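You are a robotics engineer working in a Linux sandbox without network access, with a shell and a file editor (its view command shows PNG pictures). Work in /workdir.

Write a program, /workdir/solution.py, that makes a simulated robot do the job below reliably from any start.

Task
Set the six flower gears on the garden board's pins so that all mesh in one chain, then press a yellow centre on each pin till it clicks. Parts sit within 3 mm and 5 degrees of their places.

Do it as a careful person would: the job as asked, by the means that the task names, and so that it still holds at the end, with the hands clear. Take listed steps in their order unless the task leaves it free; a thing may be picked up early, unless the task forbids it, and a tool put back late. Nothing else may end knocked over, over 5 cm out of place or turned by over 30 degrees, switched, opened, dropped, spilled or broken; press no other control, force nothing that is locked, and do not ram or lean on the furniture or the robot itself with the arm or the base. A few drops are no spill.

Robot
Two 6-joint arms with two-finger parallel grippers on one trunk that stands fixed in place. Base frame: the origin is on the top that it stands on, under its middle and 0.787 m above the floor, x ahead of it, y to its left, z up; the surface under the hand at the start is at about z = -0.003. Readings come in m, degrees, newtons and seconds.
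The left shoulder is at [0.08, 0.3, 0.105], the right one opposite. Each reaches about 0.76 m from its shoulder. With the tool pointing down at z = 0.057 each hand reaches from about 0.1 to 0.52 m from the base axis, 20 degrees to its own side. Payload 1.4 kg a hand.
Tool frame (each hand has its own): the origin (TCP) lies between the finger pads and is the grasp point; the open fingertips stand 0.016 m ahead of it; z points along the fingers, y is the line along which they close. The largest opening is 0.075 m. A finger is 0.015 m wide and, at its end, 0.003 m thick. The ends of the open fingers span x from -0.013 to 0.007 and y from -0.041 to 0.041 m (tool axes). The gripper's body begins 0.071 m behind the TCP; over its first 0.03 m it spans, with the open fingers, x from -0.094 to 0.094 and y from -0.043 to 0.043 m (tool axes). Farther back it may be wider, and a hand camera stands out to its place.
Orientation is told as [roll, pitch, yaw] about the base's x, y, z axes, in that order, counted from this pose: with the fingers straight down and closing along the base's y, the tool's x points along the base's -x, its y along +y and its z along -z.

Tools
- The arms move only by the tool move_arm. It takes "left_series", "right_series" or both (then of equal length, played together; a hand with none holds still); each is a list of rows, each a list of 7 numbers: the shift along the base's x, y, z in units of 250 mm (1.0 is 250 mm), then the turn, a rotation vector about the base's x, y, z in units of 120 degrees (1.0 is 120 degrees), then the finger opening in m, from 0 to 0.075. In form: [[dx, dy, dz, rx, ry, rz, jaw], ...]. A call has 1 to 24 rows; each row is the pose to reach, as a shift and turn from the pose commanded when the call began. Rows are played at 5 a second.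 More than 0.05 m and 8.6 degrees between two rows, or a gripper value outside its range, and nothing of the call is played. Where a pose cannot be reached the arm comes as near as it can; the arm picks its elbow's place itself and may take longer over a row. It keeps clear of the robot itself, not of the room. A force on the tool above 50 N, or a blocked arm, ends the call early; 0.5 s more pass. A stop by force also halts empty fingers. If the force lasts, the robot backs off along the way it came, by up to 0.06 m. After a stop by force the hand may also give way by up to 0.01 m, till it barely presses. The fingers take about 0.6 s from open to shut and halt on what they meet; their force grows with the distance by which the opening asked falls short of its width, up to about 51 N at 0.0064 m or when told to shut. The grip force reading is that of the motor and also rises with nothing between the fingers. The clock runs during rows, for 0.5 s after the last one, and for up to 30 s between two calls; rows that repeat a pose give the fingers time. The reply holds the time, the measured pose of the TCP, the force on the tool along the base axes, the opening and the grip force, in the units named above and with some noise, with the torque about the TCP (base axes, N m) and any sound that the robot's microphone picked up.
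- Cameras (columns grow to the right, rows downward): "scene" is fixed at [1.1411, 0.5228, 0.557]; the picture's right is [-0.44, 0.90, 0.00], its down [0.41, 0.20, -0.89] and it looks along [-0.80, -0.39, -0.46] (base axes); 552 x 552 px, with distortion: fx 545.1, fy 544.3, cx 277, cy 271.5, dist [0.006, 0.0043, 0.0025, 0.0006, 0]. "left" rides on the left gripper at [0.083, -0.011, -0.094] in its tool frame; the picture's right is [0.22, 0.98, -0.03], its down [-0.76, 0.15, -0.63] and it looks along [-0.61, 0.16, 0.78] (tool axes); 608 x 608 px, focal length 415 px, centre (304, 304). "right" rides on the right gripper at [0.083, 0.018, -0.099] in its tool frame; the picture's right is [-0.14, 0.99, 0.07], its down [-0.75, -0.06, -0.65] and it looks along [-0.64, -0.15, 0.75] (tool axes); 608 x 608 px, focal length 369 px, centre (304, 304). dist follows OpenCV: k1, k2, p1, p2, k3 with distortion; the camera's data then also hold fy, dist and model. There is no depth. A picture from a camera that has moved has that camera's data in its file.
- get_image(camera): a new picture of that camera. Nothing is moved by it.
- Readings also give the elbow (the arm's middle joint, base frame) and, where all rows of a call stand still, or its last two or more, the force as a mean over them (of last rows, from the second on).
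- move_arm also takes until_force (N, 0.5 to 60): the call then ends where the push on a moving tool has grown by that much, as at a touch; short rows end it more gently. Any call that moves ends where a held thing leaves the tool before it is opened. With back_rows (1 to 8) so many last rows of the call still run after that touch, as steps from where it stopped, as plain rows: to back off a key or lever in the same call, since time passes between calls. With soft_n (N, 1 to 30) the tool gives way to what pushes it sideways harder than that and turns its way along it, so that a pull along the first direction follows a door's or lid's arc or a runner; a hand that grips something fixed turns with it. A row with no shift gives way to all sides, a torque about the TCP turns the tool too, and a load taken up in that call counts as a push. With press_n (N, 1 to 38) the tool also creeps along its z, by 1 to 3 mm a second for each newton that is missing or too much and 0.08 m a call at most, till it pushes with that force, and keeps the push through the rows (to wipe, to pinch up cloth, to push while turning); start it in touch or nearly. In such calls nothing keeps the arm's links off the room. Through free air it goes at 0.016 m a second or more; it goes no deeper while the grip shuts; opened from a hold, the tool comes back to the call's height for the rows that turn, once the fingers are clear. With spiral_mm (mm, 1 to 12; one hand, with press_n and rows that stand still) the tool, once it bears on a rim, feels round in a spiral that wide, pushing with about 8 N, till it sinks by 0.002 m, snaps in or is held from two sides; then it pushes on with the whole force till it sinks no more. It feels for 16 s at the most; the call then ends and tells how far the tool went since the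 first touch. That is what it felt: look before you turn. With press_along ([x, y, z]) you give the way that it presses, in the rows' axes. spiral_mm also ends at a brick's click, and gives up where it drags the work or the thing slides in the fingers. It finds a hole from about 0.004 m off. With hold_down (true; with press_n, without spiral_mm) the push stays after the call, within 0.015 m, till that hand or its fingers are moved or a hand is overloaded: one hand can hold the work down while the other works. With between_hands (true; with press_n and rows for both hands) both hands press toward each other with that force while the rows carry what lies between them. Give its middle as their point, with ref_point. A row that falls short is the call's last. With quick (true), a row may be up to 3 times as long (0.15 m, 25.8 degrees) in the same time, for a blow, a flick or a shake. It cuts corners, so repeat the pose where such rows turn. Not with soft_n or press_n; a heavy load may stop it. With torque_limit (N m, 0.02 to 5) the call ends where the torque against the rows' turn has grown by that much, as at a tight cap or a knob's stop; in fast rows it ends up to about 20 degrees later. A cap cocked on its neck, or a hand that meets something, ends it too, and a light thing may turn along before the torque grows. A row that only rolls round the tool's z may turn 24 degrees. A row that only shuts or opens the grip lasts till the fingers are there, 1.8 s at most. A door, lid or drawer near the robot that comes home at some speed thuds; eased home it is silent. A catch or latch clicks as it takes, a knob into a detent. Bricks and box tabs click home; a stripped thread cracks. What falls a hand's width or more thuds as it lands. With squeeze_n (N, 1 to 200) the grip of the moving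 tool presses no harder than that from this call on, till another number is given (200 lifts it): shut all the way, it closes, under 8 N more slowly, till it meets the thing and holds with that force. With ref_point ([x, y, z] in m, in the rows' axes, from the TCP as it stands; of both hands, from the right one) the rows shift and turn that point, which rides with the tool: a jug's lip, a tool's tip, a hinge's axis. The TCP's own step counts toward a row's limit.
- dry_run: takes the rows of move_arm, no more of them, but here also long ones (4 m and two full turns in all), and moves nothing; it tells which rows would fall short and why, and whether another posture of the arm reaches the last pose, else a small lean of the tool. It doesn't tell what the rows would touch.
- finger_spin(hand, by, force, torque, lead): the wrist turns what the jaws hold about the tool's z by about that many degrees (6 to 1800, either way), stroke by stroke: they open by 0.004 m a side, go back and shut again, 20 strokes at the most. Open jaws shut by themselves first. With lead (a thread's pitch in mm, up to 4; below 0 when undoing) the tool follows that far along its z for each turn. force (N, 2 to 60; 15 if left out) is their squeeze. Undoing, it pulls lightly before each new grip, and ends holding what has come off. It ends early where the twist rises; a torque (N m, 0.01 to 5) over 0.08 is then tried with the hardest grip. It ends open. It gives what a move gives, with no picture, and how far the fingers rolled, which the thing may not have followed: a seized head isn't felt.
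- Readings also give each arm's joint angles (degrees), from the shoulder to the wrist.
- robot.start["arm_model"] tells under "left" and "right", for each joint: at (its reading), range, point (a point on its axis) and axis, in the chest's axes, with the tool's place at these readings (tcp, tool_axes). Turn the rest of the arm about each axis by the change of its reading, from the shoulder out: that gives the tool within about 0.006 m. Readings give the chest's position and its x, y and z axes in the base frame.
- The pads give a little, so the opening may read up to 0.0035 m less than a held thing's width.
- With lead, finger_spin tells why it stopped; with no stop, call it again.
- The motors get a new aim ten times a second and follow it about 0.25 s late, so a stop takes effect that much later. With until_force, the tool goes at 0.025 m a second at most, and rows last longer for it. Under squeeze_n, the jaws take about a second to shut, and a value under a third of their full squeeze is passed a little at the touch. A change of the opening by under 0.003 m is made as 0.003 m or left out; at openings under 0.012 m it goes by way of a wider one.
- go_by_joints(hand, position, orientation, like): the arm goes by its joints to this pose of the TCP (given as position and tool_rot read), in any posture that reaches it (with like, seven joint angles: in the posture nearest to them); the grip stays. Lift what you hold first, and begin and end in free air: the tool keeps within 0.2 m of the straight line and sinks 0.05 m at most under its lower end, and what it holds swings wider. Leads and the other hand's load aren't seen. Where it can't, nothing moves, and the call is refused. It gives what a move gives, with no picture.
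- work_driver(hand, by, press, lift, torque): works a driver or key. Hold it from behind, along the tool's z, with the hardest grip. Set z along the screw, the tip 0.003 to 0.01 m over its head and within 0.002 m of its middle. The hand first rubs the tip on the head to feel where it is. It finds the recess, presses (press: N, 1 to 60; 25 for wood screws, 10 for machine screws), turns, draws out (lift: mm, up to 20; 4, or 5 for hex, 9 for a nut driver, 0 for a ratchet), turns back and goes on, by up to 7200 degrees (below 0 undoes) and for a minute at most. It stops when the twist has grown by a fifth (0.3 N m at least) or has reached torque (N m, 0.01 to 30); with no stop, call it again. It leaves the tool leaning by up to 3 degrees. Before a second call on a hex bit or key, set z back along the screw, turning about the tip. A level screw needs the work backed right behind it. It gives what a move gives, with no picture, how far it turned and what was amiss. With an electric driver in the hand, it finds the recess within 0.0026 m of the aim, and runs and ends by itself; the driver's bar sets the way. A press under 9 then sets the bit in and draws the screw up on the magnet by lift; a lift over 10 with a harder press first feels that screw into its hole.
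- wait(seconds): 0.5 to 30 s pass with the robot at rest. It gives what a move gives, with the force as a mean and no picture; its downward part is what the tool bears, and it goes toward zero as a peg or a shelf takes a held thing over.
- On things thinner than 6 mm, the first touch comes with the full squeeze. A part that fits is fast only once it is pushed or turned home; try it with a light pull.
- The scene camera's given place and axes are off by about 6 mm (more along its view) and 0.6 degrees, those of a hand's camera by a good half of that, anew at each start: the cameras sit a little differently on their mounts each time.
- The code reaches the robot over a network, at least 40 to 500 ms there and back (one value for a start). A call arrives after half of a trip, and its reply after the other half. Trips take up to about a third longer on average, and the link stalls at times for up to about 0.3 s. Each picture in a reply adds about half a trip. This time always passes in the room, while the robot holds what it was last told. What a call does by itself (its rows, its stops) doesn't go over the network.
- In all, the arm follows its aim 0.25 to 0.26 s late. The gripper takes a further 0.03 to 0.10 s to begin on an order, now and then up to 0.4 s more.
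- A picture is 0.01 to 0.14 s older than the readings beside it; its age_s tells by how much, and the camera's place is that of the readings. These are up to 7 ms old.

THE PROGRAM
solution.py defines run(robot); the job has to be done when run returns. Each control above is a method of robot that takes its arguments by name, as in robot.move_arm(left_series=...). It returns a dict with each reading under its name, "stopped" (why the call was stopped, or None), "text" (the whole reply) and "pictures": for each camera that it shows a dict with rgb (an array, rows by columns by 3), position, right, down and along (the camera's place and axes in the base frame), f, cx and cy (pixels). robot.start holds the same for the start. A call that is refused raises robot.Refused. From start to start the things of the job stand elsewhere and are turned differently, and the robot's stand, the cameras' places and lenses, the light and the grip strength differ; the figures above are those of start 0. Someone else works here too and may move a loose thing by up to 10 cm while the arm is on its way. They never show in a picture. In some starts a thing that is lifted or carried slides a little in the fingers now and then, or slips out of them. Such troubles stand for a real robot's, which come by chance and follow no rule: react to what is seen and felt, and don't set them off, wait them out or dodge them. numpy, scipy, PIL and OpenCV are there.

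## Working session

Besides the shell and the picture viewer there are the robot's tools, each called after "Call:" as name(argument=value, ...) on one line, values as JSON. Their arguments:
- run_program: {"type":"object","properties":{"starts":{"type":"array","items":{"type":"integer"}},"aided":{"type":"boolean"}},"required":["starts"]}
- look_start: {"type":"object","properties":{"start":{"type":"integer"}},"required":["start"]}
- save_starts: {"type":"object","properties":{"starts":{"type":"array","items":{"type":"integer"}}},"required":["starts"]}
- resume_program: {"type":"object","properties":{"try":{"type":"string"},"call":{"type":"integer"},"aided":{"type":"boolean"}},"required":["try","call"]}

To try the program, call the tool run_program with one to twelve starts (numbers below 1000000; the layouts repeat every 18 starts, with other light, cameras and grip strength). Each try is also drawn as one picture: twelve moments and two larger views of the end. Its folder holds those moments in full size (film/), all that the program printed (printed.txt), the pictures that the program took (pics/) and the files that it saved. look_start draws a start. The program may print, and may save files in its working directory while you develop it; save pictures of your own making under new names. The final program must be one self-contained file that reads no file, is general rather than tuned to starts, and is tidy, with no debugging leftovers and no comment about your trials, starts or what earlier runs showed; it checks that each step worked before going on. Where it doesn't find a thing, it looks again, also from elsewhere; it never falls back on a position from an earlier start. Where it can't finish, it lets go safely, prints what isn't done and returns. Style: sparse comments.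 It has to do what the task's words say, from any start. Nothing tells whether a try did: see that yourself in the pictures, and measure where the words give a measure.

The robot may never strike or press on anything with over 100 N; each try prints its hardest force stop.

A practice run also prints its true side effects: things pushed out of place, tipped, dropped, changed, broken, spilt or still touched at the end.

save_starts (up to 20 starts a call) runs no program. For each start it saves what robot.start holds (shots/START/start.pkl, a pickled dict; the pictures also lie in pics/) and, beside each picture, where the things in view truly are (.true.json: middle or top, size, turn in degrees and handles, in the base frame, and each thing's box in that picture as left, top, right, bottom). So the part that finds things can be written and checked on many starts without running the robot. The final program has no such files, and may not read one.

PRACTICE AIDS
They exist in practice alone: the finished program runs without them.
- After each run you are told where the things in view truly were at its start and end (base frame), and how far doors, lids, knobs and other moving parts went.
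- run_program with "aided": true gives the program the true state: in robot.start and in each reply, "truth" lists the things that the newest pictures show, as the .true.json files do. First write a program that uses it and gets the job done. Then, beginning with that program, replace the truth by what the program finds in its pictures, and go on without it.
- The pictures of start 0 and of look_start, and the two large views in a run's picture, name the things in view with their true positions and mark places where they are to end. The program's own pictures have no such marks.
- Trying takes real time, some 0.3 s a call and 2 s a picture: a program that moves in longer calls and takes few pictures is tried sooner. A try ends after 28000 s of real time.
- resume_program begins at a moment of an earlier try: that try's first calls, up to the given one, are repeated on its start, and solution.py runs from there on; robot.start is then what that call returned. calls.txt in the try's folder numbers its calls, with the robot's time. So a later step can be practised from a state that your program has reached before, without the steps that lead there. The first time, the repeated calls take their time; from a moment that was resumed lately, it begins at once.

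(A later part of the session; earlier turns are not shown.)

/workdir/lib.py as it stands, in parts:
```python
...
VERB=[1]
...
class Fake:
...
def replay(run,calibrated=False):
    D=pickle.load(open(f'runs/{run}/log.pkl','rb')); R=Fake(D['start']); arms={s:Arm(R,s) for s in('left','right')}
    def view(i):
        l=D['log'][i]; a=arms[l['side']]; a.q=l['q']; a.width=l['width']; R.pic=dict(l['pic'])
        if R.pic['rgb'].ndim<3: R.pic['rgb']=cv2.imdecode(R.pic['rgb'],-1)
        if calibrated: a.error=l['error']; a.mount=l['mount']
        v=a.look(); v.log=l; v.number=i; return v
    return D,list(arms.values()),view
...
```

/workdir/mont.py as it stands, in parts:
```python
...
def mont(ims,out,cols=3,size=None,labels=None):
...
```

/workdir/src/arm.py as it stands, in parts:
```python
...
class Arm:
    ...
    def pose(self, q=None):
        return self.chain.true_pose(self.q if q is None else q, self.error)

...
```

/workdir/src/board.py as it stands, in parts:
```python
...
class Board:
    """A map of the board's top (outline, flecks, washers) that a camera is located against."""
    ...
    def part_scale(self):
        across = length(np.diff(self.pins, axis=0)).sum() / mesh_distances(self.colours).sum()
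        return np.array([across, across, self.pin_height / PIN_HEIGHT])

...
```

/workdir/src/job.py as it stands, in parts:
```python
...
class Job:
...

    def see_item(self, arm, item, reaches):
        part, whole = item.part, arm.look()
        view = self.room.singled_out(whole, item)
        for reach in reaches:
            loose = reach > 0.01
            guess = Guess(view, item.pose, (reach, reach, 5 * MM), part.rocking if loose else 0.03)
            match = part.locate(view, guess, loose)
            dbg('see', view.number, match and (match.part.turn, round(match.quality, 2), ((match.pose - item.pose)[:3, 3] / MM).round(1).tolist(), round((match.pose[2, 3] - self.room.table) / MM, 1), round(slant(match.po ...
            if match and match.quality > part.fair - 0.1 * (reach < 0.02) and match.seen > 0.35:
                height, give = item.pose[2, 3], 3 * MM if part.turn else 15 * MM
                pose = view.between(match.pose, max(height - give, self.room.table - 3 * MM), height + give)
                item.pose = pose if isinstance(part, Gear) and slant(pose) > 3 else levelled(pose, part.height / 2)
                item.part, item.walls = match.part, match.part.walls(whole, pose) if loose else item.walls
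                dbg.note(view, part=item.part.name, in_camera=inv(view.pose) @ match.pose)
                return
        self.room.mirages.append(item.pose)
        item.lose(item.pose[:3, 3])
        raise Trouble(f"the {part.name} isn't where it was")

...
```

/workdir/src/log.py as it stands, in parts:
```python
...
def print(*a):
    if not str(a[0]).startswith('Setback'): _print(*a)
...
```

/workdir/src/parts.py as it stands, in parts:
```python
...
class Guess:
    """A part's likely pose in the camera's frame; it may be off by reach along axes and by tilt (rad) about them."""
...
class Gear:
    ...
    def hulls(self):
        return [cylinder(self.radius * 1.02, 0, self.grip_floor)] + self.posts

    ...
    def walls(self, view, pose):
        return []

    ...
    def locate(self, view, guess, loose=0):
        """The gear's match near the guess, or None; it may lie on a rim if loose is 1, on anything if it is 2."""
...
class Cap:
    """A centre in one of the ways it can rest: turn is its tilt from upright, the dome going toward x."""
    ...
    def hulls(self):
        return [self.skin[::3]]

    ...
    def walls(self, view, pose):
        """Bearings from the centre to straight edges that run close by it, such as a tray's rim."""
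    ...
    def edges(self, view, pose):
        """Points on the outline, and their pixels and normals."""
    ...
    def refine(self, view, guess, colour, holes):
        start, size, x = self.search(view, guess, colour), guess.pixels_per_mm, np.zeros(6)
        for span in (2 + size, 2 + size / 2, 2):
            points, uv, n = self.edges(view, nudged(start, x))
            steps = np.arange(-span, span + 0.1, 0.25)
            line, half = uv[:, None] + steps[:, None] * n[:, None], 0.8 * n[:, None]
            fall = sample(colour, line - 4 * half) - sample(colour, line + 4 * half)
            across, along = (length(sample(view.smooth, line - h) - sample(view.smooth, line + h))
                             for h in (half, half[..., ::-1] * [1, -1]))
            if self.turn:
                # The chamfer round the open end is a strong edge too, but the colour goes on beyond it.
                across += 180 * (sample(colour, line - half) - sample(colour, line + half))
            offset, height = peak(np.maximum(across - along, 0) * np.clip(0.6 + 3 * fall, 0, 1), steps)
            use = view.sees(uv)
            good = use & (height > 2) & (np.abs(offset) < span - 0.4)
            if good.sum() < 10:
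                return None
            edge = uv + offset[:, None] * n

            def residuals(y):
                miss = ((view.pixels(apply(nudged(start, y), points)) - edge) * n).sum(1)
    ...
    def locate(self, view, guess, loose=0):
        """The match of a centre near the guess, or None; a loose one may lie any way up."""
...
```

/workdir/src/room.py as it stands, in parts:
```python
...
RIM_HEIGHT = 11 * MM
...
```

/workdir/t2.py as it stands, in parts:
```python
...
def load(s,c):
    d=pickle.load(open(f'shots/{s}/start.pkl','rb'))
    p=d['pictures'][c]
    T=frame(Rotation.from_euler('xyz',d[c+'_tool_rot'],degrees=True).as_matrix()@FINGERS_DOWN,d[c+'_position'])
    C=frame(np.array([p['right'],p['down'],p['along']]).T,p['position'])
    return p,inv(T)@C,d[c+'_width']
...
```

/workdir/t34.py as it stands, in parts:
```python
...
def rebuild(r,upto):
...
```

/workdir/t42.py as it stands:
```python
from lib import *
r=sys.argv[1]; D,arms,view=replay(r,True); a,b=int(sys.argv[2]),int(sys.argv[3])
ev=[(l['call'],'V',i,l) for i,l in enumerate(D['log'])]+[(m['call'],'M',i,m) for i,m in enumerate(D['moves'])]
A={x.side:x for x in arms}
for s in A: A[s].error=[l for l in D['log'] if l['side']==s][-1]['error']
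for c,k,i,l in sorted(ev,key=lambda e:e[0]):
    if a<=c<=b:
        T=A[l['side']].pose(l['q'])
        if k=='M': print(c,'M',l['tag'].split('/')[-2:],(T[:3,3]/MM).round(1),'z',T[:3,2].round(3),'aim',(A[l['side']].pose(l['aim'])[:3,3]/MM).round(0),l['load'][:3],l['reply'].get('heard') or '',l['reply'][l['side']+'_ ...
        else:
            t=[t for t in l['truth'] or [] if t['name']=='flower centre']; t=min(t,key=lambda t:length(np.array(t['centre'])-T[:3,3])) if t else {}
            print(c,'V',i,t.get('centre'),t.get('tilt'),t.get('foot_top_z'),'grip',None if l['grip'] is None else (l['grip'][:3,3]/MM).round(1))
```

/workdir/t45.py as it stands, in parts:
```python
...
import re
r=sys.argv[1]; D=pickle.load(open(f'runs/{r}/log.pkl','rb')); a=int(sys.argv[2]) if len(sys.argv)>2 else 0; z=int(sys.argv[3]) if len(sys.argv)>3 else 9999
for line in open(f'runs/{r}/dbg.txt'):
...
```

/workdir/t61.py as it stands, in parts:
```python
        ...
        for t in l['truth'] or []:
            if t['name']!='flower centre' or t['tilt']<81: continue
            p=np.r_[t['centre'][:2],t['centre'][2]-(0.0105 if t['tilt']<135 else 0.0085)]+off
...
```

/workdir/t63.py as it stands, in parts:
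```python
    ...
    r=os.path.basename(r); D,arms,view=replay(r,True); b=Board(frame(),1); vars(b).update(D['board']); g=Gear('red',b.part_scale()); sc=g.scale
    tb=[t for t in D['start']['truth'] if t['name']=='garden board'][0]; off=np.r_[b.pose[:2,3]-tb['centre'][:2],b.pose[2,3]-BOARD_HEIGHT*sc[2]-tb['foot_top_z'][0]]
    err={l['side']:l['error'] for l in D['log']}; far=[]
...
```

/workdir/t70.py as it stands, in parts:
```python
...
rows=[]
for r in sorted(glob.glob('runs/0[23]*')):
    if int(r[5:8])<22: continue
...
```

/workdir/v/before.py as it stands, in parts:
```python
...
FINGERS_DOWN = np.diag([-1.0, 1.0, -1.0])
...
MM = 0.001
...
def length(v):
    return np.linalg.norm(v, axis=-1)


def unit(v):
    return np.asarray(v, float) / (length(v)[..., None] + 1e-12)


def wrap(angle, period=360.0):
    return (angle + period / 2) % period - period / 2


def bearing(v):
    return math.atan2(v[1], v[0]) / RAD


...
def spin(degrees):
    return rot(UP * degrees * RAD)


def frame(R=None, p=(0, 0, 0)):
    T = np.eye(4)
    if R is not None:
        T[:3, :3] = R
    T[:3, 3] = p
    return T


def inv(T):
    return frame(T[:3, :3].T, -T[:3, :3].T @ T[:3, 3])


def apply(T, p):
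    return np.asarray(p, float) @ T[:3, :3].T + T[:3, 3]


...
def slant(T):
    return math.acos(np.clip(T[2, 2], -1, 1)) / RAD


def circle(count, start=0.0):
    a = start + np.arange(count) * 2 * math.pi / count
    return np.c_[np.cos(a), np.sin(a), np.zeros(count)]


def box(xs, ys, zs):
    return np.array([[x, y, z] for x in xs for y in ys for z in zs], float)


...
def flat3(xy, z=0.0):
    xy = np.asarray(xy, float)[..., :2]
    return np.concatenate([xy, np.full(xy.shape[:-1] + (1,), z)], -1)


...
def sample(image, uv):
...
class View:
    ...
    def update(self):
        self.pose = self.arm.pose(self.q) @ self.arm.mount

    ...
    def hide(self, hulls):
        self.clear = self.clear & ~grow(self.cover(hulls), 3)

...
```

```bash
cd /workdir && python t42.py 032_start158 314 347 | cut -c1-170; python t42.py 032_start158 368 398 | grep V; python t42.py 032_start158 412 438 | grep V
```

```text
314 M ['hoist', 'glide'] [522.9 184.4  87.7] z [ 0.25 -0.08 -0.96] aim [523. 185.  84.] [-2.7  0.5 -1. ]  0.0323
315 M ['travel', 'travel'] [547.8 625.7  50.4] z [ 0.53  0.35 -0.78] aim [548. 627.  54.] [2.  0.9 0.2]  0.0323
316 V 117 [0.583, 0.647, 0.007] 0 [-0.001, 0.016] grip [ 0.9  0.3 20.2]
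317 M ['travel', 'travel'] [534.8 645.2  50.7] z [ 0.69  0.05 -0.72] aim [536. 647.  52.] [ 1.2  0.9 -0.2]  0.0323
318 V 118 [0.583, 0.647, 0.007] 0 [-0.001, 0.016] grip [ 0.9  0.3 20.2]
319 M ['pick', 'settle'] [557.5 650.   34.9] z [ 0.71  0.05 -0.7 ] aim [558. 649.  32.] [ 1.  -0.7  1. ]  0.0323
320 V 119 [0.583, 0.647, 0.007] 0 [-0.001, 0.016] grip [ 0.9  0.3 20.2]
321 M ['pick', 'glide'] [583.2 651.6  17.9] z [ 0.71  0.05 -0.7 ] aim [585. 649.  11.] [-2.9 -2.1  0. ]  0.0323
322 M ['mount', 'pick'] [583.9 652.3  14. ] z [ 0.71  0.05 -0.7 ] aim [586. 648.   7.] [-1.7 -2.6 -0.4]  0.0323
323 M ['pick', 'set_jaw'] [584.1 651.8  14.4] z [ 0.71  0.05 -0.71] aim [586. 648.   7.] [-2.2 -1.5 -0.6]  0.0182
324 M ['hoist', 'glide'] [583.9 651.8  36.8] z [ 0.71  0.05 -0.7 ] aim [585. 650.  38.] [-3.5 -2.7 -1.8]  0.0182
325 V 120 [0.582, 0.65, 0.03] 0 [0.021, 0.039] grip [ 6.6  0.  19.8]
327 M ['travel', 'travel'] [549.8 133.4  89.7] z [ 0.68 -0.18 -0.71] aim [549. 132.  89.] [1.7 0.  0.1]  0.0182
328 V 121 [0.549, 0.131, 0.081] 0 [0.073, 0.09] grip [ 6.8  0.7 19.9]
329 M ['lower', 'settle'] [547.1 131.8  79. ] z [ 0.68 -0.19 -0.71] aim [548. 131.  80.] [ 0.3 -1.   0.7]  0.0182
330 V 122 [0.546, 0.13, 0.071] 0 [0.062, 0.079] grip [ 6.6  1.2 19.8]
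331 M ['lower', 'glide'] [551.4 130.3  74.2] z [ 0.7  -0.19 -0.69] aim [549. 131.  63.] [ 0.3 -0.2  0.7]  0.0182
332 V 123 [0.551, 0.128, 0.066] 2 [0.057, 0.075] grip [ 6.2  1.1 19.5]
333 M ['mount', 'lower'] [556.7 129.5  71.6] z [ 0.71 -0.19 -0.68] aim [549. 131.  63.] [1.  0.1 0.2]  0.0182
334 V 124 [0.557, 0.127, 0.064] 3 [0.054, 0.073] grip [ 6.5  1.6 19.7]
335 M ['recover', 'set_jaw'] [556.7 129.5  71.6] z [ 0.71 -0.19 -0.68] aim [549. 131.  63.] [2.  0.2 1.5]  0.0182
336 M ['hoist', 'glide'] [555.3 129.3  77.8] z [ 0.7  -0.18 -0.69] aim [557. 129.  88.] [-0.7  0.4 -0.9]  0.0182
337 M ['travel', 'travel'] [546.  131.5  80.5] z [ 0.67 -0.18 -0.72] aim [548. 131.  89.] [ 0.3 -0.6 -0.4]  0.0182
338 V 125 [0.545, 0.13, 0.072] 1 [0.063, 0.08] grip [ 6.5  1.6 19.7]
339 M ['lower', 'settle'] [548.9 129.   82.5] z [ 0.68 -0.19 -0.7 ] aim [548. 130.  81.] [ 1.1 -0.1  0.4]  0.0182
340 V 126 [0.548, 0.126, 0.074] 1 [0.066, 0.083] grip [ 6.5  1.6 19.7]
341 M ['lower', 'settle'] [548.1 130.5  80. ] z [ 0.68 -0.19 -0.71] aim [548. 132.  78.] [ 0.1 -0.3 -0.5]  0.0182
342 V 127 [0.547, 0.128, 0.072] 0 [0.063, 0.081] grip [ 6.3  1.6 19.6]
343 M ['lower', 'glide'] [552.3 129.6  74. ] z [ 0.7  -0.2  -0.69] aim [548. 132.  60.] [-0.3  0.4  1.3]  0.0182
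344 V 128 [0.552, 0.127, 0.066] 3 [0.057, 0.075] grip [ 6.3  1.6 19.6]
345 M ['mount', 'lower'] [557.1 128.9  69.3] z [ 0.71 -0.19 -0.67] aim [548. 132.  60.] [1.7 0.  0.1]  0.0182
346 V 129 [0.557, 0.127, 0.061] 4 [0.052, 0.071] grip [ 6.4  1.5 19.7]
347 M ['recover', 'set_jaw'] [557.1 128.9  69.3] z [ 0.71 -0.19 -0.67] aim [548. 132.  60.] [ 0.8 -0.6  0.1]  0.0182
368 V 135 [0.585, 0.646, 0.007] 0 [-0.001, 0.016] grip [ 6.4  1.5 19.7]
370 V 136 [0.585, 0.646, 0.007] 0 [-0.001, 0.016] grip [ 6.4  1.5 19.7]
372 V 137 [0.585, 0.646, 0.007] 0 [-0.001, 0.016] grip [ 6.4  1.5 19.7]
378 V 138 [0.582, 0.646, 0.021] 1 [0.013, 0.03] grip [ 6.8  0.  19.3]
381 V 139 [0.546, 0.133, 0.082] 3 [0.073, 0.091] grip [ 6.8  0.8 19.3]
383 V 140 [0.547, 0.128, 0.078] 4 [0.069, 0.088] grip [ 6.6  1.3 19.2]
385 V 141 [0.549, 0.127, 0.066] 5 [0.056, 0.076] grip [ 6.7  1.3 19.2]
387 V 142 [0.552, 0.127, 0.066] 6 [0.056, 0.076] grip [ 6.5  1.5 19.1]
391 V 143 [0.544, 0.128, 0.07] 3 [0.061, 0.08] grip [ 6.6  1.4 19.2]
393 V 144 [0.548, 0.129, 0.075] 4 [0.066, 0.085] grip [ 6.6  1.4 19.2]
395 V 145 [0.549, 0.129, 0.066] 5 [0.056, 0.076] grip [ 6.6  1.  19.1]
397 V 146 [0.553, 0.128, 0.066] 6 [0.056, 0.076] grip [ 6.6  1.4 19.1]
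412 V 149 [0.589, 0.647, 0.007] 0 [-0.001, 0.016] grip [ 6.7  1.3 19.2]
414 V 150 [0.589, 0.647, 0.007] 0 [-0.001, 0.016] grip [ 6.7  1.3 19.2]
416 V 151 [0.589, 0.647, 0.007] 0 [-0.001, 0.016] grip [ 6.7  1.3 19.2]
421 V 152 [0.587, 0.646, 0.02] 1 [0.011, 0.029] grip [ 6.1  0.  18.7]
424 V 153 [0.559, 0.129, 0.077] 0 [0.068, 0.085] grip [ 5.  -0.1 17.9]
426 V 154 [0.558, 0.124, 0.072] 0 [0.064, 0.081] grip [ 4.9 -0.2 17.9]
428 V 155 [0.558, 0.126, 0.073] 0 [0.064, 0.081] grip [ 4.9 -0.2 17.9]
430 V 156 [0.558, 0.127, 0.056] 0 [0.048, 0.065] grip [ 4.9 -0.3 17.9]
```

```bash
cd /workdir && cat crop.py; cat t34.py; python crop.py 032_start158 117 118 119 120 135 136 137 138 149 150 151 152
```

```text
from lib import *
# crop.py run i j k ... : crops round the fingertips
ims=[];names=[]
for a in sys.argv[1:]:
    if '_' in a: D=pickle.load(open(f'runs/{a}/log.pkl','rb'))
    else:
        l=D['log'][int(a)]; im=cv2.imdecode(l['pic']['rgb'],-1); p=apply(inv(l['mount']),[0,0,0.025]); u,v=(l['pic']['f']*p[:2]/p[2]+304).astype(int)
        ims.append(cv2.resize(im[v-100:v+70,u-85:u+85],None,fx=2,fy=2,interpolation=cv2.INTER_CUBIC)); names.append(a)
mont(ims,'v/a.png',min(len(ims),4),None,names)
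from lib import *
# re-run see_grip/see_board on logged views
dbg.note=lambda *a,**k:None
def rebuild(r,upto):
    D,arms,view=replay(r,True); b=Board(frame(),1); vars(b).update(D['board'])
    job=Job.__new__(Job); job.arms=arms; job.room=room=Room(arms); job.gears={}; job.caps={}; room.board=b; job.load=None
    room.gears=[Gear(c,b.part_scale()) for c in b.colours]; room.cap=Cap(b.part_scale()); P={p.name:p for p in room.gears+[room.cap]}
    room.table=b.pose[2,3]-BOARD_HEIGHT*b.pin_height/PIN_HEIGHT
    for l in D['log'][:upto+1]:
        if l.get('released'):
            it=Item(P[l.get('done') or l['part']]); it.seat=l['seat']; room.items.append(it)
            if 'gear' in l['part']: job.gears[room.gears.index(it.part)]=it
    v=view(upto); l=v.log; v.arm.held=P.get(l['held']); v.arm.grip=l['grip']
    for k in range(upto,-1,-1):
        if 'camera' in D['log'][k]:
            b.pose=view(k).pose@inv(D['log'][k]['camera']); break
    return job,view(upto)
if __name__=='__main__':
  for a in sys.argv[1:]:
    if '_' in a: r=a; continue
    job,v=rebuild(r,int(a)); t=time.time()
    try:
        if v.arm.held: job.see_grip(v.arm,v)
        job.see_board(v.arm,v)
    except Trouble as e: print(e)
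    print(a,'%.2fs'%(time.time()-t))
```

View /workdir/v/a.png

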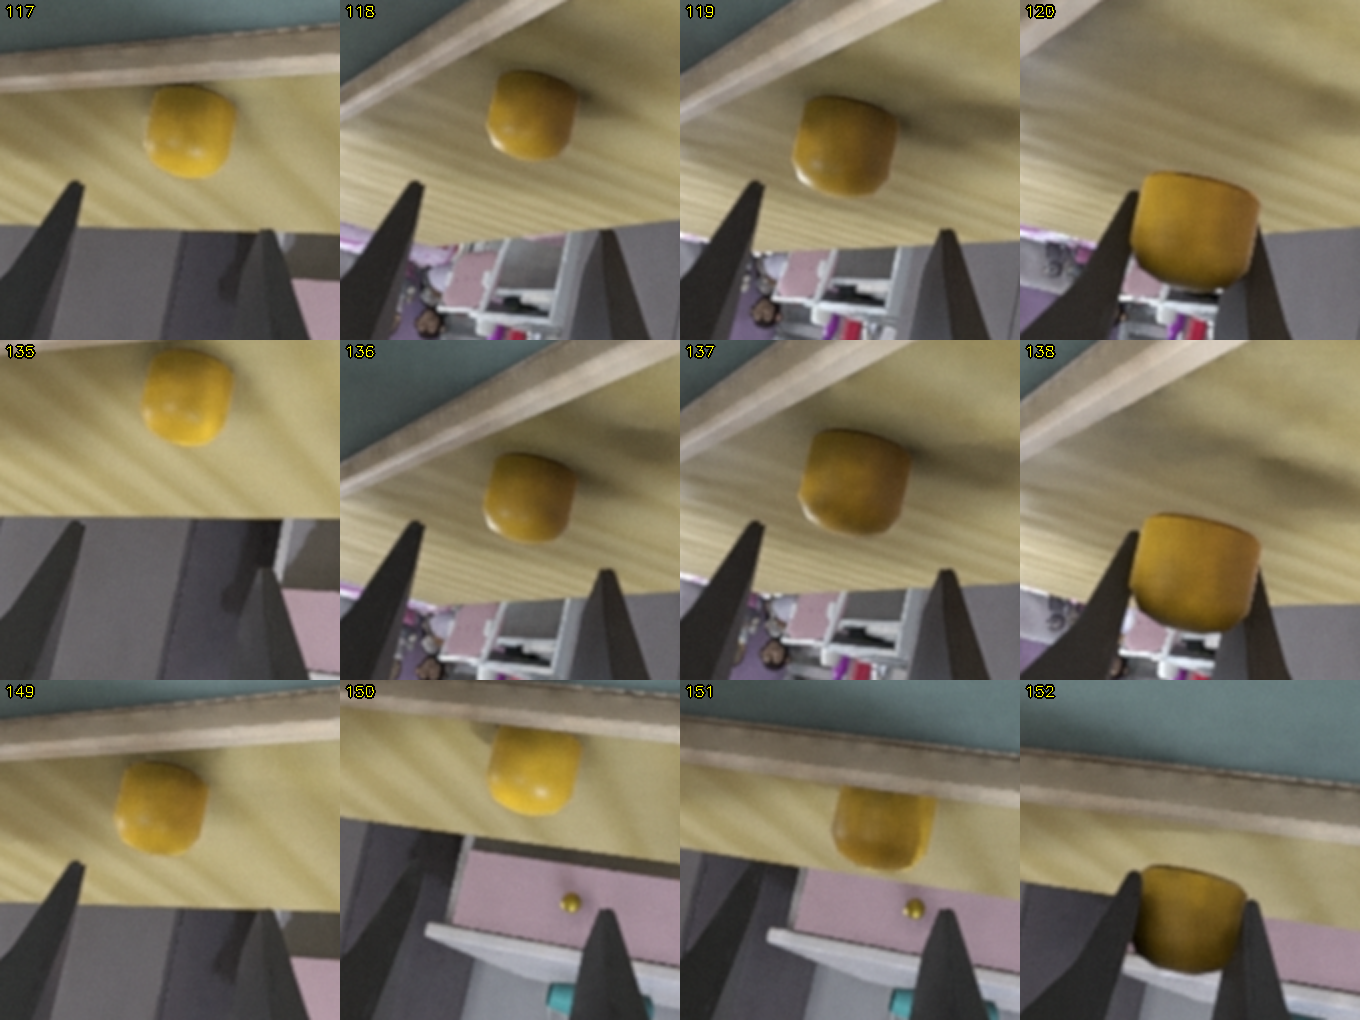

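```bash
cd /workdir && cat > t71.py <<'E'
from t34 import *
ims=[];names=[]
for a in sys.argv[1:]:
    if '_' in a: r=a; continue
    job,v=rebuild(r,int(a)); l=v.log; cap=job.room.cap; P=l['in_camera']; Z=5
    pts,uv,n=cap.edges(v,P); c=uv.mean(0).astype(int)
    im=cv2.resize(v.rgb[c[1]-42:c[1]+42,c[0]-42:c[0]+42],None,fx=Z,fy=Z,interpolation=cv2.INTER_CUBIC)
    for p in uv: cv2.circle(im,tuple(((p-c+42+0.5)*Z).astype(int)),2,(255,0,0),-1)
    ims.append(im); names.append(a); print(a,length(P[:3,3])/MM,cap.radius/MM,cap.tall/MM,[t['size'] for t in l['truth'] or [] if t['name']=='flower centre'][:1])
mont(ims,'v/a.png',min(len(ims),3),None,names)
E
python t71.py 032_start158 118 119 120 137 150 151
```

```text
118 187.23205044842842 10.025875560433349 17.247868054439838 [[0.02, 0.02, 0.017]]
119 171.40505907587243 10.025875560433349 17.247868054439838 [[0.02, 0.02, 0.017]]
120 140.87499052179308 10.025875560433349 17.247868054439838 [[0.02, 0.02, 0.017]]
137 164.56362885817373 10.025875560433349 17.247868054439838 [[0.02, 0.02, 0.017]]
150 182.14186224746297 10.025875560433349 17.247868054439838 [[0.02, 0.02, 0.017]]
151 160.31629183606873 10.025875560433349 17.247868054439838 [[0.02, 0.02, 0.017]]
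```

View /workdir/v/a.png

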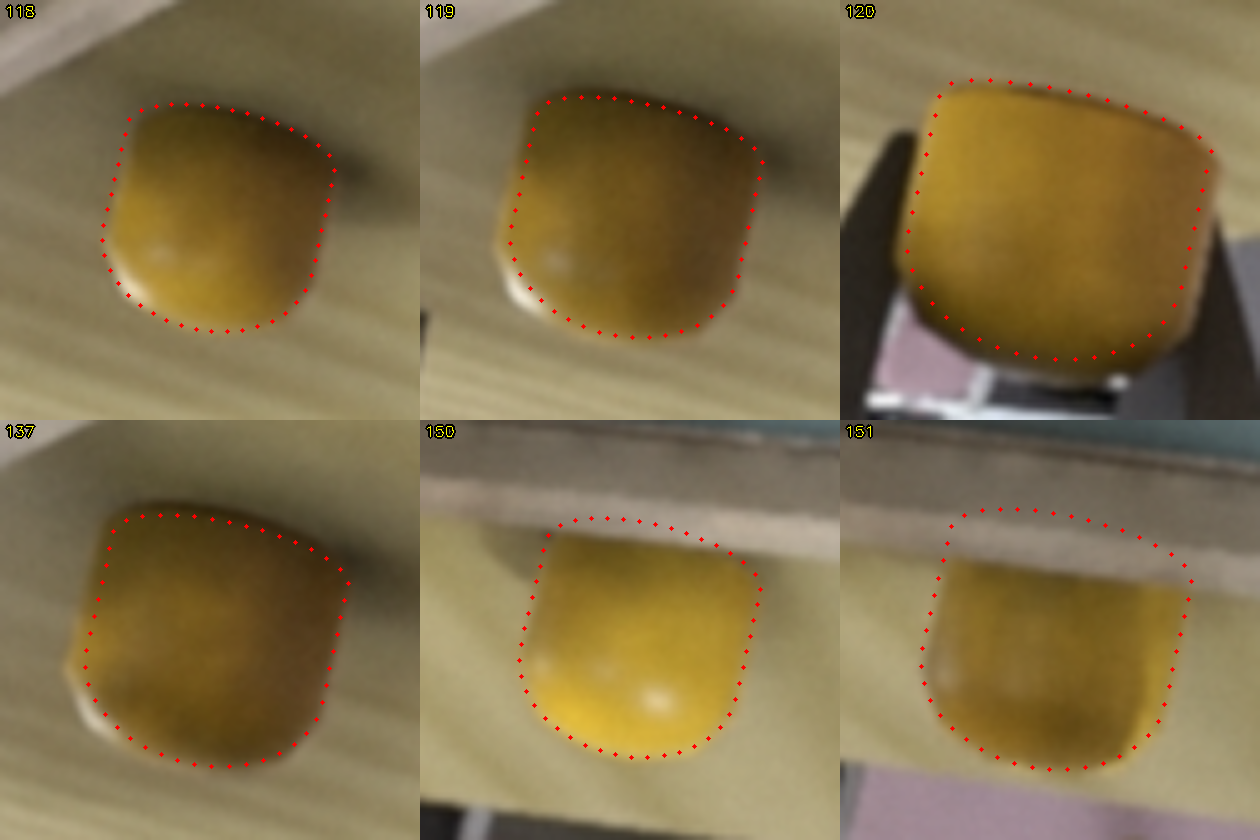

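```bash
cd /workdir && grep -l capset t*.py e*.py; cat t62.py; ls -la *.pkl; nproc; df -h . | tail -1; du -sh runs
```

```text
t38.py
t39.py
from lib import *
S=pickle.load(open('turnset.pkl','rb')); T=np.array([86,126,180])
for k in sys.argv[1:]:
    exec(open('src/parts.py').read().replace('KKK',k)); R=[]
    for s in S:
        v=View.__new__(View); vars(v).update(s['v']); v.clear=np.unpackbits(v.clear)[:v.size.prod()].reshape(v.size[::-1])>0
        m=Cap(s['sc']).locate(v,Guess(v,frame(None,s['p']),(.012,.012,.005),.01),True); true=T[np.abs(T-s['tilt']).argmin()]
        R.append((s['d']<.24,true,m.part.turn==true,m.quality,(m.pose[2,3]-s['p'][2])/MM) if m else (s['d']<.24,true,0,0,0))
    R=np.array(R,float); o=''
    for near in (1,0):
        for t in T:
            Z=R[(R[:,0]==near)&(R[:,1]==t)]; o+='%s %d %3d n%d wrong %d q %s z %s\n'%(k,near,t,len(Z),(Z[:,2]==0).sum(),np.percentile(Z[:,3],[0,10,50]),np.percentile(Z[:,4],[0,10,50,90,100]).round(0))
    print(o,end='',flush=True)
-rw-r--r-- 1 agent agent  81453043 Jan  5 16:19 capset6221.pkl
-rw-r--r-- 1 agent agent  67485298 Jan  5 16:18 capset6222.pkl
-rw-r--r-- 1 agent agent 249835311 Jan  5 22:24 turnset.pkl
2
/dev/vda        252G   20G   62G  24% /
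17G	runs
```

```bash
cd /workdir && cat src/view.py; sed -n 1,110p src/kin.py
```

```text
# ---------------------------------------------------------------- pictures

def sample(image, uv):
    flat = np.nan_to_num(uv.reshape(-1, 2)).astype(np.float32)
    count = len(flat)
    grid = np.zeros((count // 1024 + 1, 1024, 2), np.float32)
    grid.reshape(-1, 2)[:count] = flat
    out = cv2.remap(image, grid, None, cv2.INTER_LINEAR, borderMode=cv2.BORDER_REPLICATE)
    return out.reshape((-1,) + image.shape[2:])[:count].reshape(uv.shape[:-1] + image.shape[2:])


def peak(response, steps, reach=1.5):
    """Sub-pixel place and height of the maximum along the last axis."""
    top = response.max(-1, keepdims=True)
    near = np.abs(steps - steps[response.argmax(-1)][..., None]) <= reach
    w = np.maximum(response - 0.6 * top, 0) * near + 1e-9 * near
    return (w * steps).sum(-1) / w.sum(-1), top[..., 0]


def blur(image, sigma):
    return cv2.GaussianBlur(image, (0, 0), sigma)


def grow(mask, radius):
    disc = cv2.getStructuringElement(cv2.MORPH_ELLIPSE, (2 * radius + 1,) * 2)
    return cv2.dilate(mask.astype(np.uint8), disc) > 0


def shrink(mask, radius):
    return ~grow(~mask, radius)


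@lru_cache(maxsize=4)
def developed(data, shape):
    """A picture smoothed, and its hue, saturation and value; few are kept, to save memory."""
    smooth = blur(np.frombuffer(data, np.uint8).reshape(shape).astype(np.float32), 0.7)
    return smooth, *cv2.split(cv2.cvtColor(blur(smooth, 0.8), cv2.COLOR_RGB2HSV))


class View:
    smooth, hue, sat, val = (property(lambda self, k=k: developed(*self.raw)[k]) for k in range(4))

    def __init__(self, picture, arm=None):
        self.arm, self.q = arm, arm and arm.q
        rgb = np.asarray(picture["rgb"], np.uint8)
        self.raw, self.size = (rgb.tobytes(), rgb.shape), np.array(rgb.shape[1::-1])
        self.f = np.array([picture["f"], picture.get("fy", picture["f"])])
        self.centre = np.array([picture["cx"], picture["cy"]]) - 0.5
        u, _, vt = np.linalg.svd(np.array([picture["right"], picture["down"], picture["along"]]).T)
        self.pose = frame(u @ vt, picture["position"])
        self.clear = np.ones(rgb.shape[:2], bool)

    def update(self):
        self.pose = self.arm.pose(self.q) @ self.arm.mount

    def pixels(self, p):
        return self.f * p[..., :2] / np.maximum(p[..., 2:], 1e-3) + self.centre

    def project(self, p):
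        return self.pixels(apply(inv(self.pose), p))

    def rays(self, uv):
        return flat3((np.asarray(uv, float) - self.centre) / self.f, 1.0)

    def on_plane(self, uv, z, pose=None):
        pose = self.pose if pose is None else pose
        d = self.rays(uv) @ pose[:3, :3].T
        return pose[:3, 3] + d * (z - pose[2, 3]) / np.minimum(d[..., 2:], -1e-3)

    def between(self, pose, low, high):
        """The pose slid along the line of sight till its height is within these bounds."""
        return frame(pose[:3, :3], self.on_plane(self.project(pose[:3, 3]), np.clip(pose[2, 3], low, high)))

    def lookup(self, mask, uv, margin=2):
        inside = ((uv >= margin) & (uv <= self.size - 1 - margin)).all(-1)
        ij = np.clip(np.round(uv), 0, self.size - 1).astype(int)
        return inside & mask[ij[..., 1], ij[..., 0]]

    def sees(self, uv, margin=2):
        return self.lookup(self.clear, uv, margin)

    def cover(self, hulls):
        """Mask of convex bodies, each given by its corners in the camera's frame."""
        mask = np.zeros(self.clear.shape, np.uint8)
        for hull in hulls:
            hull = hull[hull[:, 2] > 0.01]
            if len(hull) > 2:
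                cv2.fillConvexPoly(mask, cv2.convexHull(np.round(self.pixels(hull)).astype(np.int32)), 1)
        return mask > 0

    def hide(self, hulls):
        self.clear = self.clear & ~grow(self.cover(hulls), 3)

    def normals(self, p, tangent):
        uv = self.pixels(p)
        t = self.pixels(p + 1e-4 * tangent) - uv
        t /= np.linalg.norm(t, axis=-1, keepdims=True) + 1e-12
        return uv, np.stack([t[..., 1], -t[..., 0]], -1)


# ---------------------------------------------------------------- the gripper in its own camera

FINGER_OUTLINE = np.array([[-33.4, 0.75, -15], [-7, 0, 16.5], [5.25, 0, 15.5], [5.25, 2.5, 16.1], [5.1, 6.3, -4]]) * MM
FINGER_SECTIONS = [(16.5, -7, 5.5, 3), (-16, -35, 6, 9), (-50, -60, 9, 27), (-75, -68, 10, 26)]


def gripper_hulls(width):
    sections = [box((back, front), (0, thick), (z,)) * MM + [0, width / 2, 0]
                for z, back, front, thick in FINGER_SECTIONS]
    fingers = [np.vstack(pair) * [1, side, 1] for pair in zip(sections, sections[1:]) for side in (1, -1)]
    return fingers + [box((-0.07, 0.012), (-0.055, 0.055), (-0.068, -0.12))]


def find_mount(view, mount, width):
    """The camera's true place on the gripper, from the outline of the fingers."""
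    shares = [np.linspace(0.1, 0.9, n)[:, None] for n in (14, 6, 4, 12)]
    pieces = list(zip(FINGER_OUTLINE, FINGER_OUTLINE[1:], shares))
    outline = np.vstack([a + t * (b - a) for a, b, t in pieces]) + [0, width / 2, 0]
    tangent = np.vstack([unit(b - a) + 0 * t for a, b, t in pieces])
    outline, tangent = np.array([outline, outline * [1, -1, 1]]), np.array([tangent, tangent * [-1, 1, -1]])
    grey = view.smooth.mean(2)
    level = np.log(grey + 20)
    shifts = np.mgrid[-26:27, -26:27].reshape(2, -1).T[:, None]
    steps = np.arange(-4, 4.1, 0.25)
    x = np.zeros(6)
    for coarse in (True, False, False):
        to_camera = inv(nudged(mount, x))
        uv, n = view.normals(apply(to_camera, outline), tangent @ to_camera[:3, :3].T)
        for k in range(2 if coarse else 0):
            contrast = sample(level, uv[k] + shifts + 2 * n[k]) - sample(level, uv[k] + shifts - 2 * n[k])
            uv[k] += shifts[np.minimum(contrast, 0.5).sum(1).argmax()]
        line = uv[..., None, :] + steps[:, None] * n[..., None, :]
        offset, _ = peak(sample(grey, line + 0.7 * n[..., None, :]) - sample(grey, line - 0.7 * n[..., None, :]), steps)
        edge = uv + offset[..., None] * n

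        def residuals(y):
            miss = ((view.pixels(apply(inv(nudged(mount, y)), outline)) - edge) * n).sum(-1)
            return miss.ravel() / 0.5, y / [0.003, 0.003, 0.005, 0.006, 0.006, 0.006]

        x, _ = fit(residuals, x)
    return nudged(mount, x)
"""Sets six flower gears on the garden board's pins so that they mesh, then clicks a yellow centre onto each pin.

The hand cameras survey the table and map the board, and the arms are calibrated against that map.
Every pick and placement is then steered by the hand's camera and checked with it.
"""
import math
import re
from contextlib import suppress
from copy import copy
from functools import lru_cache
from itertools import permutations, product
from types import SimpleNamespace as Record

import cv2
import numpy as np

UP = np.array([0.0, 0.0, 1.0])
FINGERS_DOWN = np.diag([-1.0, 1.0, -1.0])
RAD = math.pi / 180
MM = 0.001


class Trouble(Exception):
    """A step that did not work."""


# ---------------------------------------------------------------- geometry

def length(v):
    return np.linalg.norm(v, axis=-1)


def unit(v):
    return np.asarray(v, float) / (length(v)[..., None] + 1e-12)


def wrap(angle, period=360.0):
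    return (angle + period / 2) % period - period / 2


def bearing(v):
    return math.atan2(v[1], v[0]) / RAD


def rot(v):
    return cv2.Rodrigues(np.asarray(v, float))[0]


def rotvec(R):
    return cv2.Rodrigues(np.ascontiguousarray(R))[0].ravel()


def spin(degrees):
    return rot(UP * degrees * RAD)


def frame(R=None, p=(0, 0, 0)):
    T = np.eye(4)
    if R is not None:
        T[:3, :3] = R
    T[:3, 3] = p
    return T


def inv(T):
    return frame(T[:3, :3].T, -T[:3, :3].T @ T[:3, 3])


def apply(T, p):
    return np.asarray(p, float) @ T[:3, :3].T + T[:3, 3]


def nudged(T, x):
    return T @ frame(rot(x[3:6]), x[:3])


def raised(T, height):
    return frame(None, UP * height) @ T


def levelled(T, height):
    """T set upright about the point at that height on its axis."""
    return frame(spin(bearing(T[:, 0])), apply(T, UP * height) - UP * height)


def slant(T):
    return math.acos(np.clip(T[2, 2], -1, 1)) / RAD


def circle(count, start=0.0):
    a = start + np.arange(count) * 2 * math.pi / count
    return np.c_[np.cos(a), np.sin(a), np.zeros(count)]


def box(xs, ys, zs):
    return np.array([[x, y, z] for x in xs for y in ys for z in zs], float)


def cylinder(radius, low, high, x=0.0):
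    return np.vstack([circle(16) * radius + [x, 0, z] for z in (low, high)])


def flat3(xy, z=0.0):
    xy = np.asarray(xy, float)[..., :2]
    return np.concatenate([xy, np.full(xy.shape[:-1] + (1,), z)], -1)


def tool_axes(yaw, lean):
    """Fingers down, leaning outward by lean, facing yaw (degrees)."""
    return spin(yaw) @ rot([0, -lean * RAD, 0]) @ FINGERS_DOWN
```

```bash
cd /workdir && cat > t72.py <<'E'
from t34 import *
S=[]
for r in sorted(glob.glob('runs/0[23]*')):
    r=r[5:]
    if int(r[:3])<22 or not os.path.exists(f'runs/{r}/log.pkl'): continue
    try: D,arms,view=replay(r,True)
    except Exception as e: print(r,e); continue
    if not D['board']: continue
    b=Board(frame(),1); vars(b).update(D['board'])
    for i,l in enumerate(D['log']):
        if 'see_item' in l['tag'] and l.get('part')=='yellow centre' and l['truth']:
            v=view(i); P=v.pose@l['in_camera']
            T=[t for t in l['truth'] if t['name']=='flower centre' and 'foot_top_z' in t]
            if not T: continue
            t=min(T,key=lambda t:length(np.array(t['centre'])-P[:3,3]))
            if t.get('tilt',0)>3 or length(np.array(t['centre'])-P[:3,3])>.025: continue
            cap=Cap(b.part_scale())
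            v.hide([apply(inv(v.pose)@frame(None,[*o['centre'][:2],o['foot_top_z'][0]]),cap.hulls()[0]) for o in T if o is not t])
            d={k:x for k,x in vars(v).items() if k in('raw','size','f','centre','pose')}; d['clear']=np.packbits(v.clear)
            S.append(dict(run=r,i=i,side=l['side'],fine='pick' in l['tag'],v=d,P=P,p=np.array([*t['centre'][:2],t['foot_top_z'][0]]),sc=b.part_scale(),lean=slant(v.arm.pose()@frame(FINGERS_DOWN))))
print(len(S)); pickle.dump(S,open('rangeset.pkl','wb'))
E
time python t72.py; ls -la rangeset.pkl
```

```text
986
-rw-r--r-- 1 agent agent 1139705643 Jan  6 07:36 rangeset.pkl
real	0m23.666s
user	0m20.404s
sys	0m3.073s
```

```bash
cd /workdir && cat > t73.py <<'E'
from lib import *
cv2.setNumThreads(1)
S=pickle.load(open('rangeset.pkl','rb')); src=open('src/parts.py').read()
OLD="""            if self.turn:
                # The chamfer round the open end is a strong edge too, but the colour goes on beyond it.
                across += 180 * (sample(colour, line - half) - sample(colour, line + half))
"""
def variant(k):
    G=dict(globals()); exec(src.replace(OLD,'            '+k+'\n') if k!='src' else src,G); return G['Cap']
V={k:variant(k) for k in sys.argv[1:]}; R={k:[] for k in V}; rng=np.random.default_rng(0)
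for s in S:
    v=View.__new__(View); vars(v).update(s['v']); v.clear=np.unpackbits(v.clear)[:v.size.prod()].reshape(v.size[::-1])>0
    d=unit((s['P']-v.pose)[:3,3]); g=frame(None,s['P'][:3,3]+d*((s['p']-s['P'][:3,3])@d)+rng.normal(0,1.5*MM,3))
    cap=Cap(s['sc']); rim=box((cap.radius,0.04),(-0.03,0.03),(0,RIM_HEIGHT)); place=flat3(g[:3,3],s['p'][2]-.003)
    v.hide([apply(inv(v.pose)@frame(spin(w),place),rim) for w in cap.walls(v,g) if abs(wrap(w-bearing(v.pose[:3,3]-place)))<75])
    for k,C in V.items():
        m=C(s['sc']).locate(v,Guess(v,g,(.008,.008,.008),.03))
        R[k].append(((m.pose[:3,3]-s['p'])@d/MM,m.quality) if m else (np.nan,0))
key=np.array([s['run']+s['side'] for s in S]); lean=np.array([s['lean'] for s in S]); fine=np.array([s['fine'] for s in S])
for k in V:
    r=np.array(R[k]); e=r[:,0].copy(); med=[]
    for u in set(key): m=np.nanmedian(e[key==u]); med.append(m); e[key==u]-=m*((key==u).sum()>3)
    print(k,'\n  none',np.isnan(e).sum(),'medians',np.percentile(med,[5,50,95]),'q',np.percentile(r[:,1],[1,5,50]))
    for n,m in (('low',lean<22),('high',lean>=22)):
        for f in (0,1): z=e[m&(fine==f)]; print('  ',n,f,len(z),'sd %.2f'%np.nanstd(z),np.nanpercentile(z,[0,2,10,50,90,98,100]).round(1),'raw',np.nanpercentile(r[m&(fine==f),0],[2,50,98]).round(1))
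pickle.dump(R,open('R.pkl','wb'))
E
time python t73.py 'pass' 'across += 180 * (sample(colour, line - half) - sample(colour, line + half))' 'across += 500 * (sample(colour, line - half) - sample(colour, line + half))' 'across, along = 400 * (sample(colour, line - half) - sample(colour, line + half)), 0'
```

```text
pass 
  none 0 medians [-1.28  0.75  2.02] q [0.65 0.75 0.9 ]
   low 0 429 sd 1.22 [-5.9 -3.  -1.5 -0.1  1.5  2.4  5.1] raw [-3.2  0.4  3.8]
   low 1 380 sd 1.24 [-5.3 -2.8 -1.2  0.   1.4  2.7  5.8] raw [-2.7  0.6  3.9]
   high 0 100 sd 1.74 [-4.8 -2.5 -1.5  0.2  2.5  4.6  6.9] raw [-2.2  1.1  5.2]
   high 1 77 sd 1.60 [-2.  -1.5 -1.2  0.3  3.4  4.6  6.6] raw [-0.8  1.7  6.4]
across += 180 * (sample(colour, line - half) - sample(colour, line + half)) 
  none 0 medians [-3.55 -1.08  1.96] q [0.68 0.77 0.92]
   low 0 429 sd 1.91 [-10.4  -5.1  -1.9  -0.2   1.8   4.7   7.2] raw [-5.4 -1.4  3.9]
   low 1 380 sd 1.91 [-10.1  -4.4  -1.4   0.2   2.2   5.    9.1] raw [-4.8 -0.9  4.4]
   high 0 100 sd 2.41 [-4.9 -4.4 -2.4  0.   4.2  5.6  6.6] raw [-3.8 -0.7  6.5]
   high 1 77 sd 2.09 [-3.2 -2.7 -1.2  0.4  4.   6.1  7.3] raw [-2.9 -0.   7.6]
across += 500 * (sample(colour, line - half) - sample(colour, line + half)) 
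  none 0 medians [-5.37 -2.39  2.13] q [0.62 0.74 0.9 ]
   low 0 429 sd 2.59 [-13.3  -6.8  -2.4  -0.5   2.3   6.2  11.6] raw [-7.9 -2.9  4.2]
   low 1 380 sd 2.48 [-12.7  -6.7  -1.5   0.3   3.2   6.4  10.9] raw [-6.9 -2.1  4.6]
   high 0 100 sd 3.14 [-8.3 -7.4 -3.1  0.   4.8  6.9  7.8] raw [-7.1 -2.2  8.3]
   high 1 77 sd 2.60 [-5.4 -4.5 -1.4  0.8  4.9  7.2  7.6] raw [-4.9 -1.1  8.5]
across, along = 400 * (sample(colour, line - half) - sample(colour, line + half)), 0 
  none 0 medians [-7.47 -3.84  2.46] q [0.59 0.68 0.85]
   low 0 429 sd 3.26 [-15.3  -8.6  -3.6  -0.8   2.6   7.1  12.6] raw [-11.2  -5.    5.5]
   low 1 380 sd 3.14 [-14.8  -7.7  -2.1   0.5   4.1   7.5  13.3] raw [-8.5 -3.4  4.9]
   high 0 100 sd 4.23 [-13.7 -10.7  -4.4   0.    5.3   9.3  10.6] raw [-10.2  -3.2   9. ]
   high 1 77 sd 3.39 [-9.6 -6.3 -2.   0.9  5.5  8.5 10.8] raw [-7.4 -2.3  9.6]
real	2m40.286s
user	2m39.127s
sys	0m1.151s
```

```bash
cd /workdir && rm rangeset.pkl && cat > t74.py <<'E'
from t34 import *
VERB[0]=0; cv2.setNumThreads(1); O=[]
for r in sorted(glob.glob('runs/0[23]*')):
    r=r[5:]
    if int(r[:3])<25 or not os.path.exists(f'runs/{r}/log.pkl'): continue
    D,arms,view=replay(r,True)
    if not D['board']: continue
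    b=Board(frame(),1); vars(b).update(D['board']); cap=Cap(b.part_scale())
    for i,l in enumerate(D['log']):
        if l['held']=='yellow centre' and l['tag'].endswith('pick') and 'in_camera' in l and i+1<len(D['log']) and 'lower' in D['log'][i+1]['tag']:
            v=view(i); tool=v.arm.pose(); pose=v.pose@l['in_camera']
            across=unit(np.cross(tool[:3,1],(pose-v.pose)[:3,3])); axes=np.c_[across,tool[:3,1],np.cross(across,tool[:3,1])]
            a=cap.locate(v,Guess(v,pose,np.array((3,.5,.04))*MM,.0005,axes))
            F=[cap.locate(v,Guess(v,frame(None,axes[:,2]*d*MM)@pose,np.array((3,.5,4))*MM,.0005,axes)) for d in (-8,0,8)]
            f=max(filter(None,F),key=lambda m:m.quality,default=None)
            if a and f: O.append((r,i,slant(tool@frame(FINGERS_DOWN)),a.quality,f.quality,(f.pose-pose)[:3,3]@unit((pose-v.pose)[:3,3])/MM,(inv(tool)@a.pose)[1,3]/MM))
A=np.array([o[2:] for o in O]); print(len(A))
for lo,hi in((0,12),(12,22),(22,32),(32,90)):
    m=(A[:,0]>=lo)&(A[:,0]<hi); print(lo,m.sum(),'shift',np.percentile(A[m,3],[0,5,25,50,75,95,100]),'y',np.percentile(A[m,4],[0,5,50,95,100]))
for o in O:
    if o[2]>32 or o[4]>o[3]+.2: print(o[0],o[1],np.round(o[2:],2))
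E
time python t74.py | head -70
```

```text
249
0 141 shift [-0.86 -0.23  0.43  1.18  1.86  3.81  5.83] y [-0.27 -0.23  0.03  0.32  0.57]
12 62 shift [-1.47 -0.73  0.63  1.73  2.84  4.17 14.4 ] y [-0.41 -0.29  0.03  0.34  0.47]
22 35 shift [-7.43 -1.12  0.93  1.4   2.64  5.1   8.66] y [-0.57 -0.35 -0.1   0.25  0.39]
32 11 shift [-10.04  -9.5   -1.21   0.37   1.94   3.78   3.91] y [-0.26 -0.2   0.05  0.88  0.92]
025_start114 93 [3.85 0.37 0.94 4.66 0.57]
025_start117 118 [25.05  0.4   0.84  4.71  0.39]
025_start118 92 [19.94  0.62  0.88  3.86  0.13]
025_start118 98 [ 5.48  0.43  0.93  5.5  -0.09]
025_start118 138 [19.11  0.58  0.88  3.35  0.12]
025_start119 122 [14.12  0.36  0.63 10.12 -0.06]
025_start16 140 [ 0.8   0.26  0.63  3.72 -0.23]
026_start130 83 [0.77 0.7  0.97 2.41 0.09]
026_start130 91 [0.99 0.32 0.58 3.08 0.05]
026_start130 97 [1.07 0.63 0.97 2.58 0.1 ]
026_start130 110 [ 0.56  0.69  0.94  2.37 -0.06]
026_start130 116 [0.74 0.53 0.78 3.12 0.01]
026_start132 104 [14.12  0.69  0.92  1.99 -0.13]
026_start132 124 [34.02  0.49  0.61  2.21 -0.05]
026_start133 90 [19.35  0.65  0.91  3.04  0.08]
026_start133 102 [9.85 0.63 0.91 3.02 0.05]
026_start134 102 [25.13  0.62  0.87  2.84  0.04]
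026_start134 108 [15.41  0.62  0.9   2.24  0.06]
026_start135 87 [24.06  0.59  0.86  3.89 -0.03]
026_start136 122 [19.8   0.54  0.93  3.61  0.12]
026_start137 83 [0.98 0.69 0.97 2.51 0.04]
026_start137 115 [29.3   0.53  0.89  6.02 -0.57]
026_start140 88 [ 0.67  0.48  0.97  3.94 -0.13]
026_start140 108 [9.02 0.6  0.89 2.59 0.22]
026_start140 116 [13.97  0.68  0.94  2.64  0.16]
026_start140 123 [44.91  0.47  0.51  0.37  0.05]
027_start104 106 [40.17  0.79  0.8  -0.68  0.41]
027_start104 114 [13.85  0.61  0.86  2.97  0.03]
027_start114 136 [29.42  0.62  0.86  3.11  0.07]
027_start132 151 [34.11  0.43  0.47  1.68  0.09]
027_start140 88 [ 0.17  0.56  0.97  3.34 -0.09]
027_start140 110 [45.79  0.47  0.72  3.91 -0.26]
027_start142 89 [19.64  0.33  0.54  3.9   0.17]
027_start142 120 [ 0.5   0.61  0.94  2.82 -0.05]
027_start142 134 [19.07  0.66  0.94  3.43  0.12]
028_start132 135 [24.2   0.63  0.86  2.21 -0.06]
028_start132 152 [44.92  0.56  0.67 -1.74  0.04]
028_start148 100 [0.96 0.65 0.96 2.58 0.01]
028_start148 106 [0.63 0.44 0.77 3.81 0.08]
028_start148 112 [ 0.67  0.55  0.87  2.95 -0.04]
028_start148 122 [0.59 0.56 0.83 2.83 0.07]
028_start149 123 [ 0.75  0.62  0.98  2.86 -0.26]
028_start149 153 [0.7  0.46 0.95 3.6  0.16]
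028_start149 168 [ 0.77  0.51  0.97  3.29 -0.09]
028_start150 157 [44.87  0.51  0.58  3.66  0.84]
029_start147 132 [34.7   0.72  0.75 -0.52 -0.13]
029_start149 88 [ 0.79  0.73  0.99  2.01 -0.02]
029_start149 113 [ 0.96  0.63  0.98  2.73 -0.24]
029_start3 84 [15.59  0.71  0.95  2.85  0.17]
032_start152 115 [19.98  0.64  0.87  4.19 -0.09]
032_start158 85 [ 0.01  0.42  0.96  4.69 -0.11]
032_start158 120 [45.16  0.58  0.7  -8.97  0.71]
032_start158 138 [ 44.46   0.64   0.8  -10.04   0.92]
032_start158 152 [44.08  0.84  0.89  1.21 -0.15]
032_start159 85 [24.21  0.47  0.73  4.6  -0.13]
032_start159 91 [14.01  0.54  0.92  3.52 -0.2 ]
032_start159 105 [3.93 0.37 0.73 3.34 0.11]
032_start159 117 [ 9.42  0.64  0.96  2.88 -0.26]
032_start159 142 [1.08 0.69 0.92 2.52 0.31]
real	0m43.867s
user	0m41.684s
sys	0m1.983s
```

```bash
cd /workdir && cp -r src src_old8; for r in runs/0[123]*; do [ -f $r/dbg.txt ] && grep -H "held any more" $r/dbg.txt | cut -c6-100; done; ls -d runs/0[123]*/dbg.txt | wc -l; for r in runs/031*; do echo $r $(cat $r/printed.txt | tr '\n' ' ' | cut -c1-400); done; sed -n 1,5p runs/031_start158/calls.txt | cut -c1-200; ls runs/031_start158/pics | wc -l
```

```text
95
runs/031_start151
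runs/031_start152 Setback: the left hand was stopped: stopped in row 1 (left hand): the held thing left the tool; the commanded pose is now the measured one. The yellow centre has slipped out of the fingers. Setback: the yellow centre missed its pin. Setback: the yellow centre missed its pin. Setback: the yellow centre needs another grip.
runs/031_start153 Setback: the white gear isn't where it was.
runs/031_start154
runs/031_start155
runs/031_start156
runs/031_start157 Setback: the yellow centre isn't where it was.
runs/031_start158 Setback: no hand can bring the yellow centre to its pin. Setback: the yellow centre wasn't gripped. Setback: the yellow centre isn't where it was. Setback: the left hand was stopped: stopped in row 22 (left hand): the held thing left the tool; the commanded pose is now the measured one. The yellow centre has slipped out of the fingers. Setback: the yellow centre isn't where it was. Setback: no han
runs/031_start159 Setback: the orange gear isn't where it was. Setback: the red gear doesn't lie still. Setback: the yellow centre didn't click. Setback: the yellow centre didn't click. Setback: the yellow centre needs another grip. Setback: the yellow centre didn't click.
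runs/031_start160
runs/031_start161 Setback: the red gear isn't where it was.
runs/031_start162
1 2.1 s move_arm
2 4.3 s move_arm
3 6.1 s move_arm
4 11.5 s move_arm
5 13.5 s move_arm
348
```

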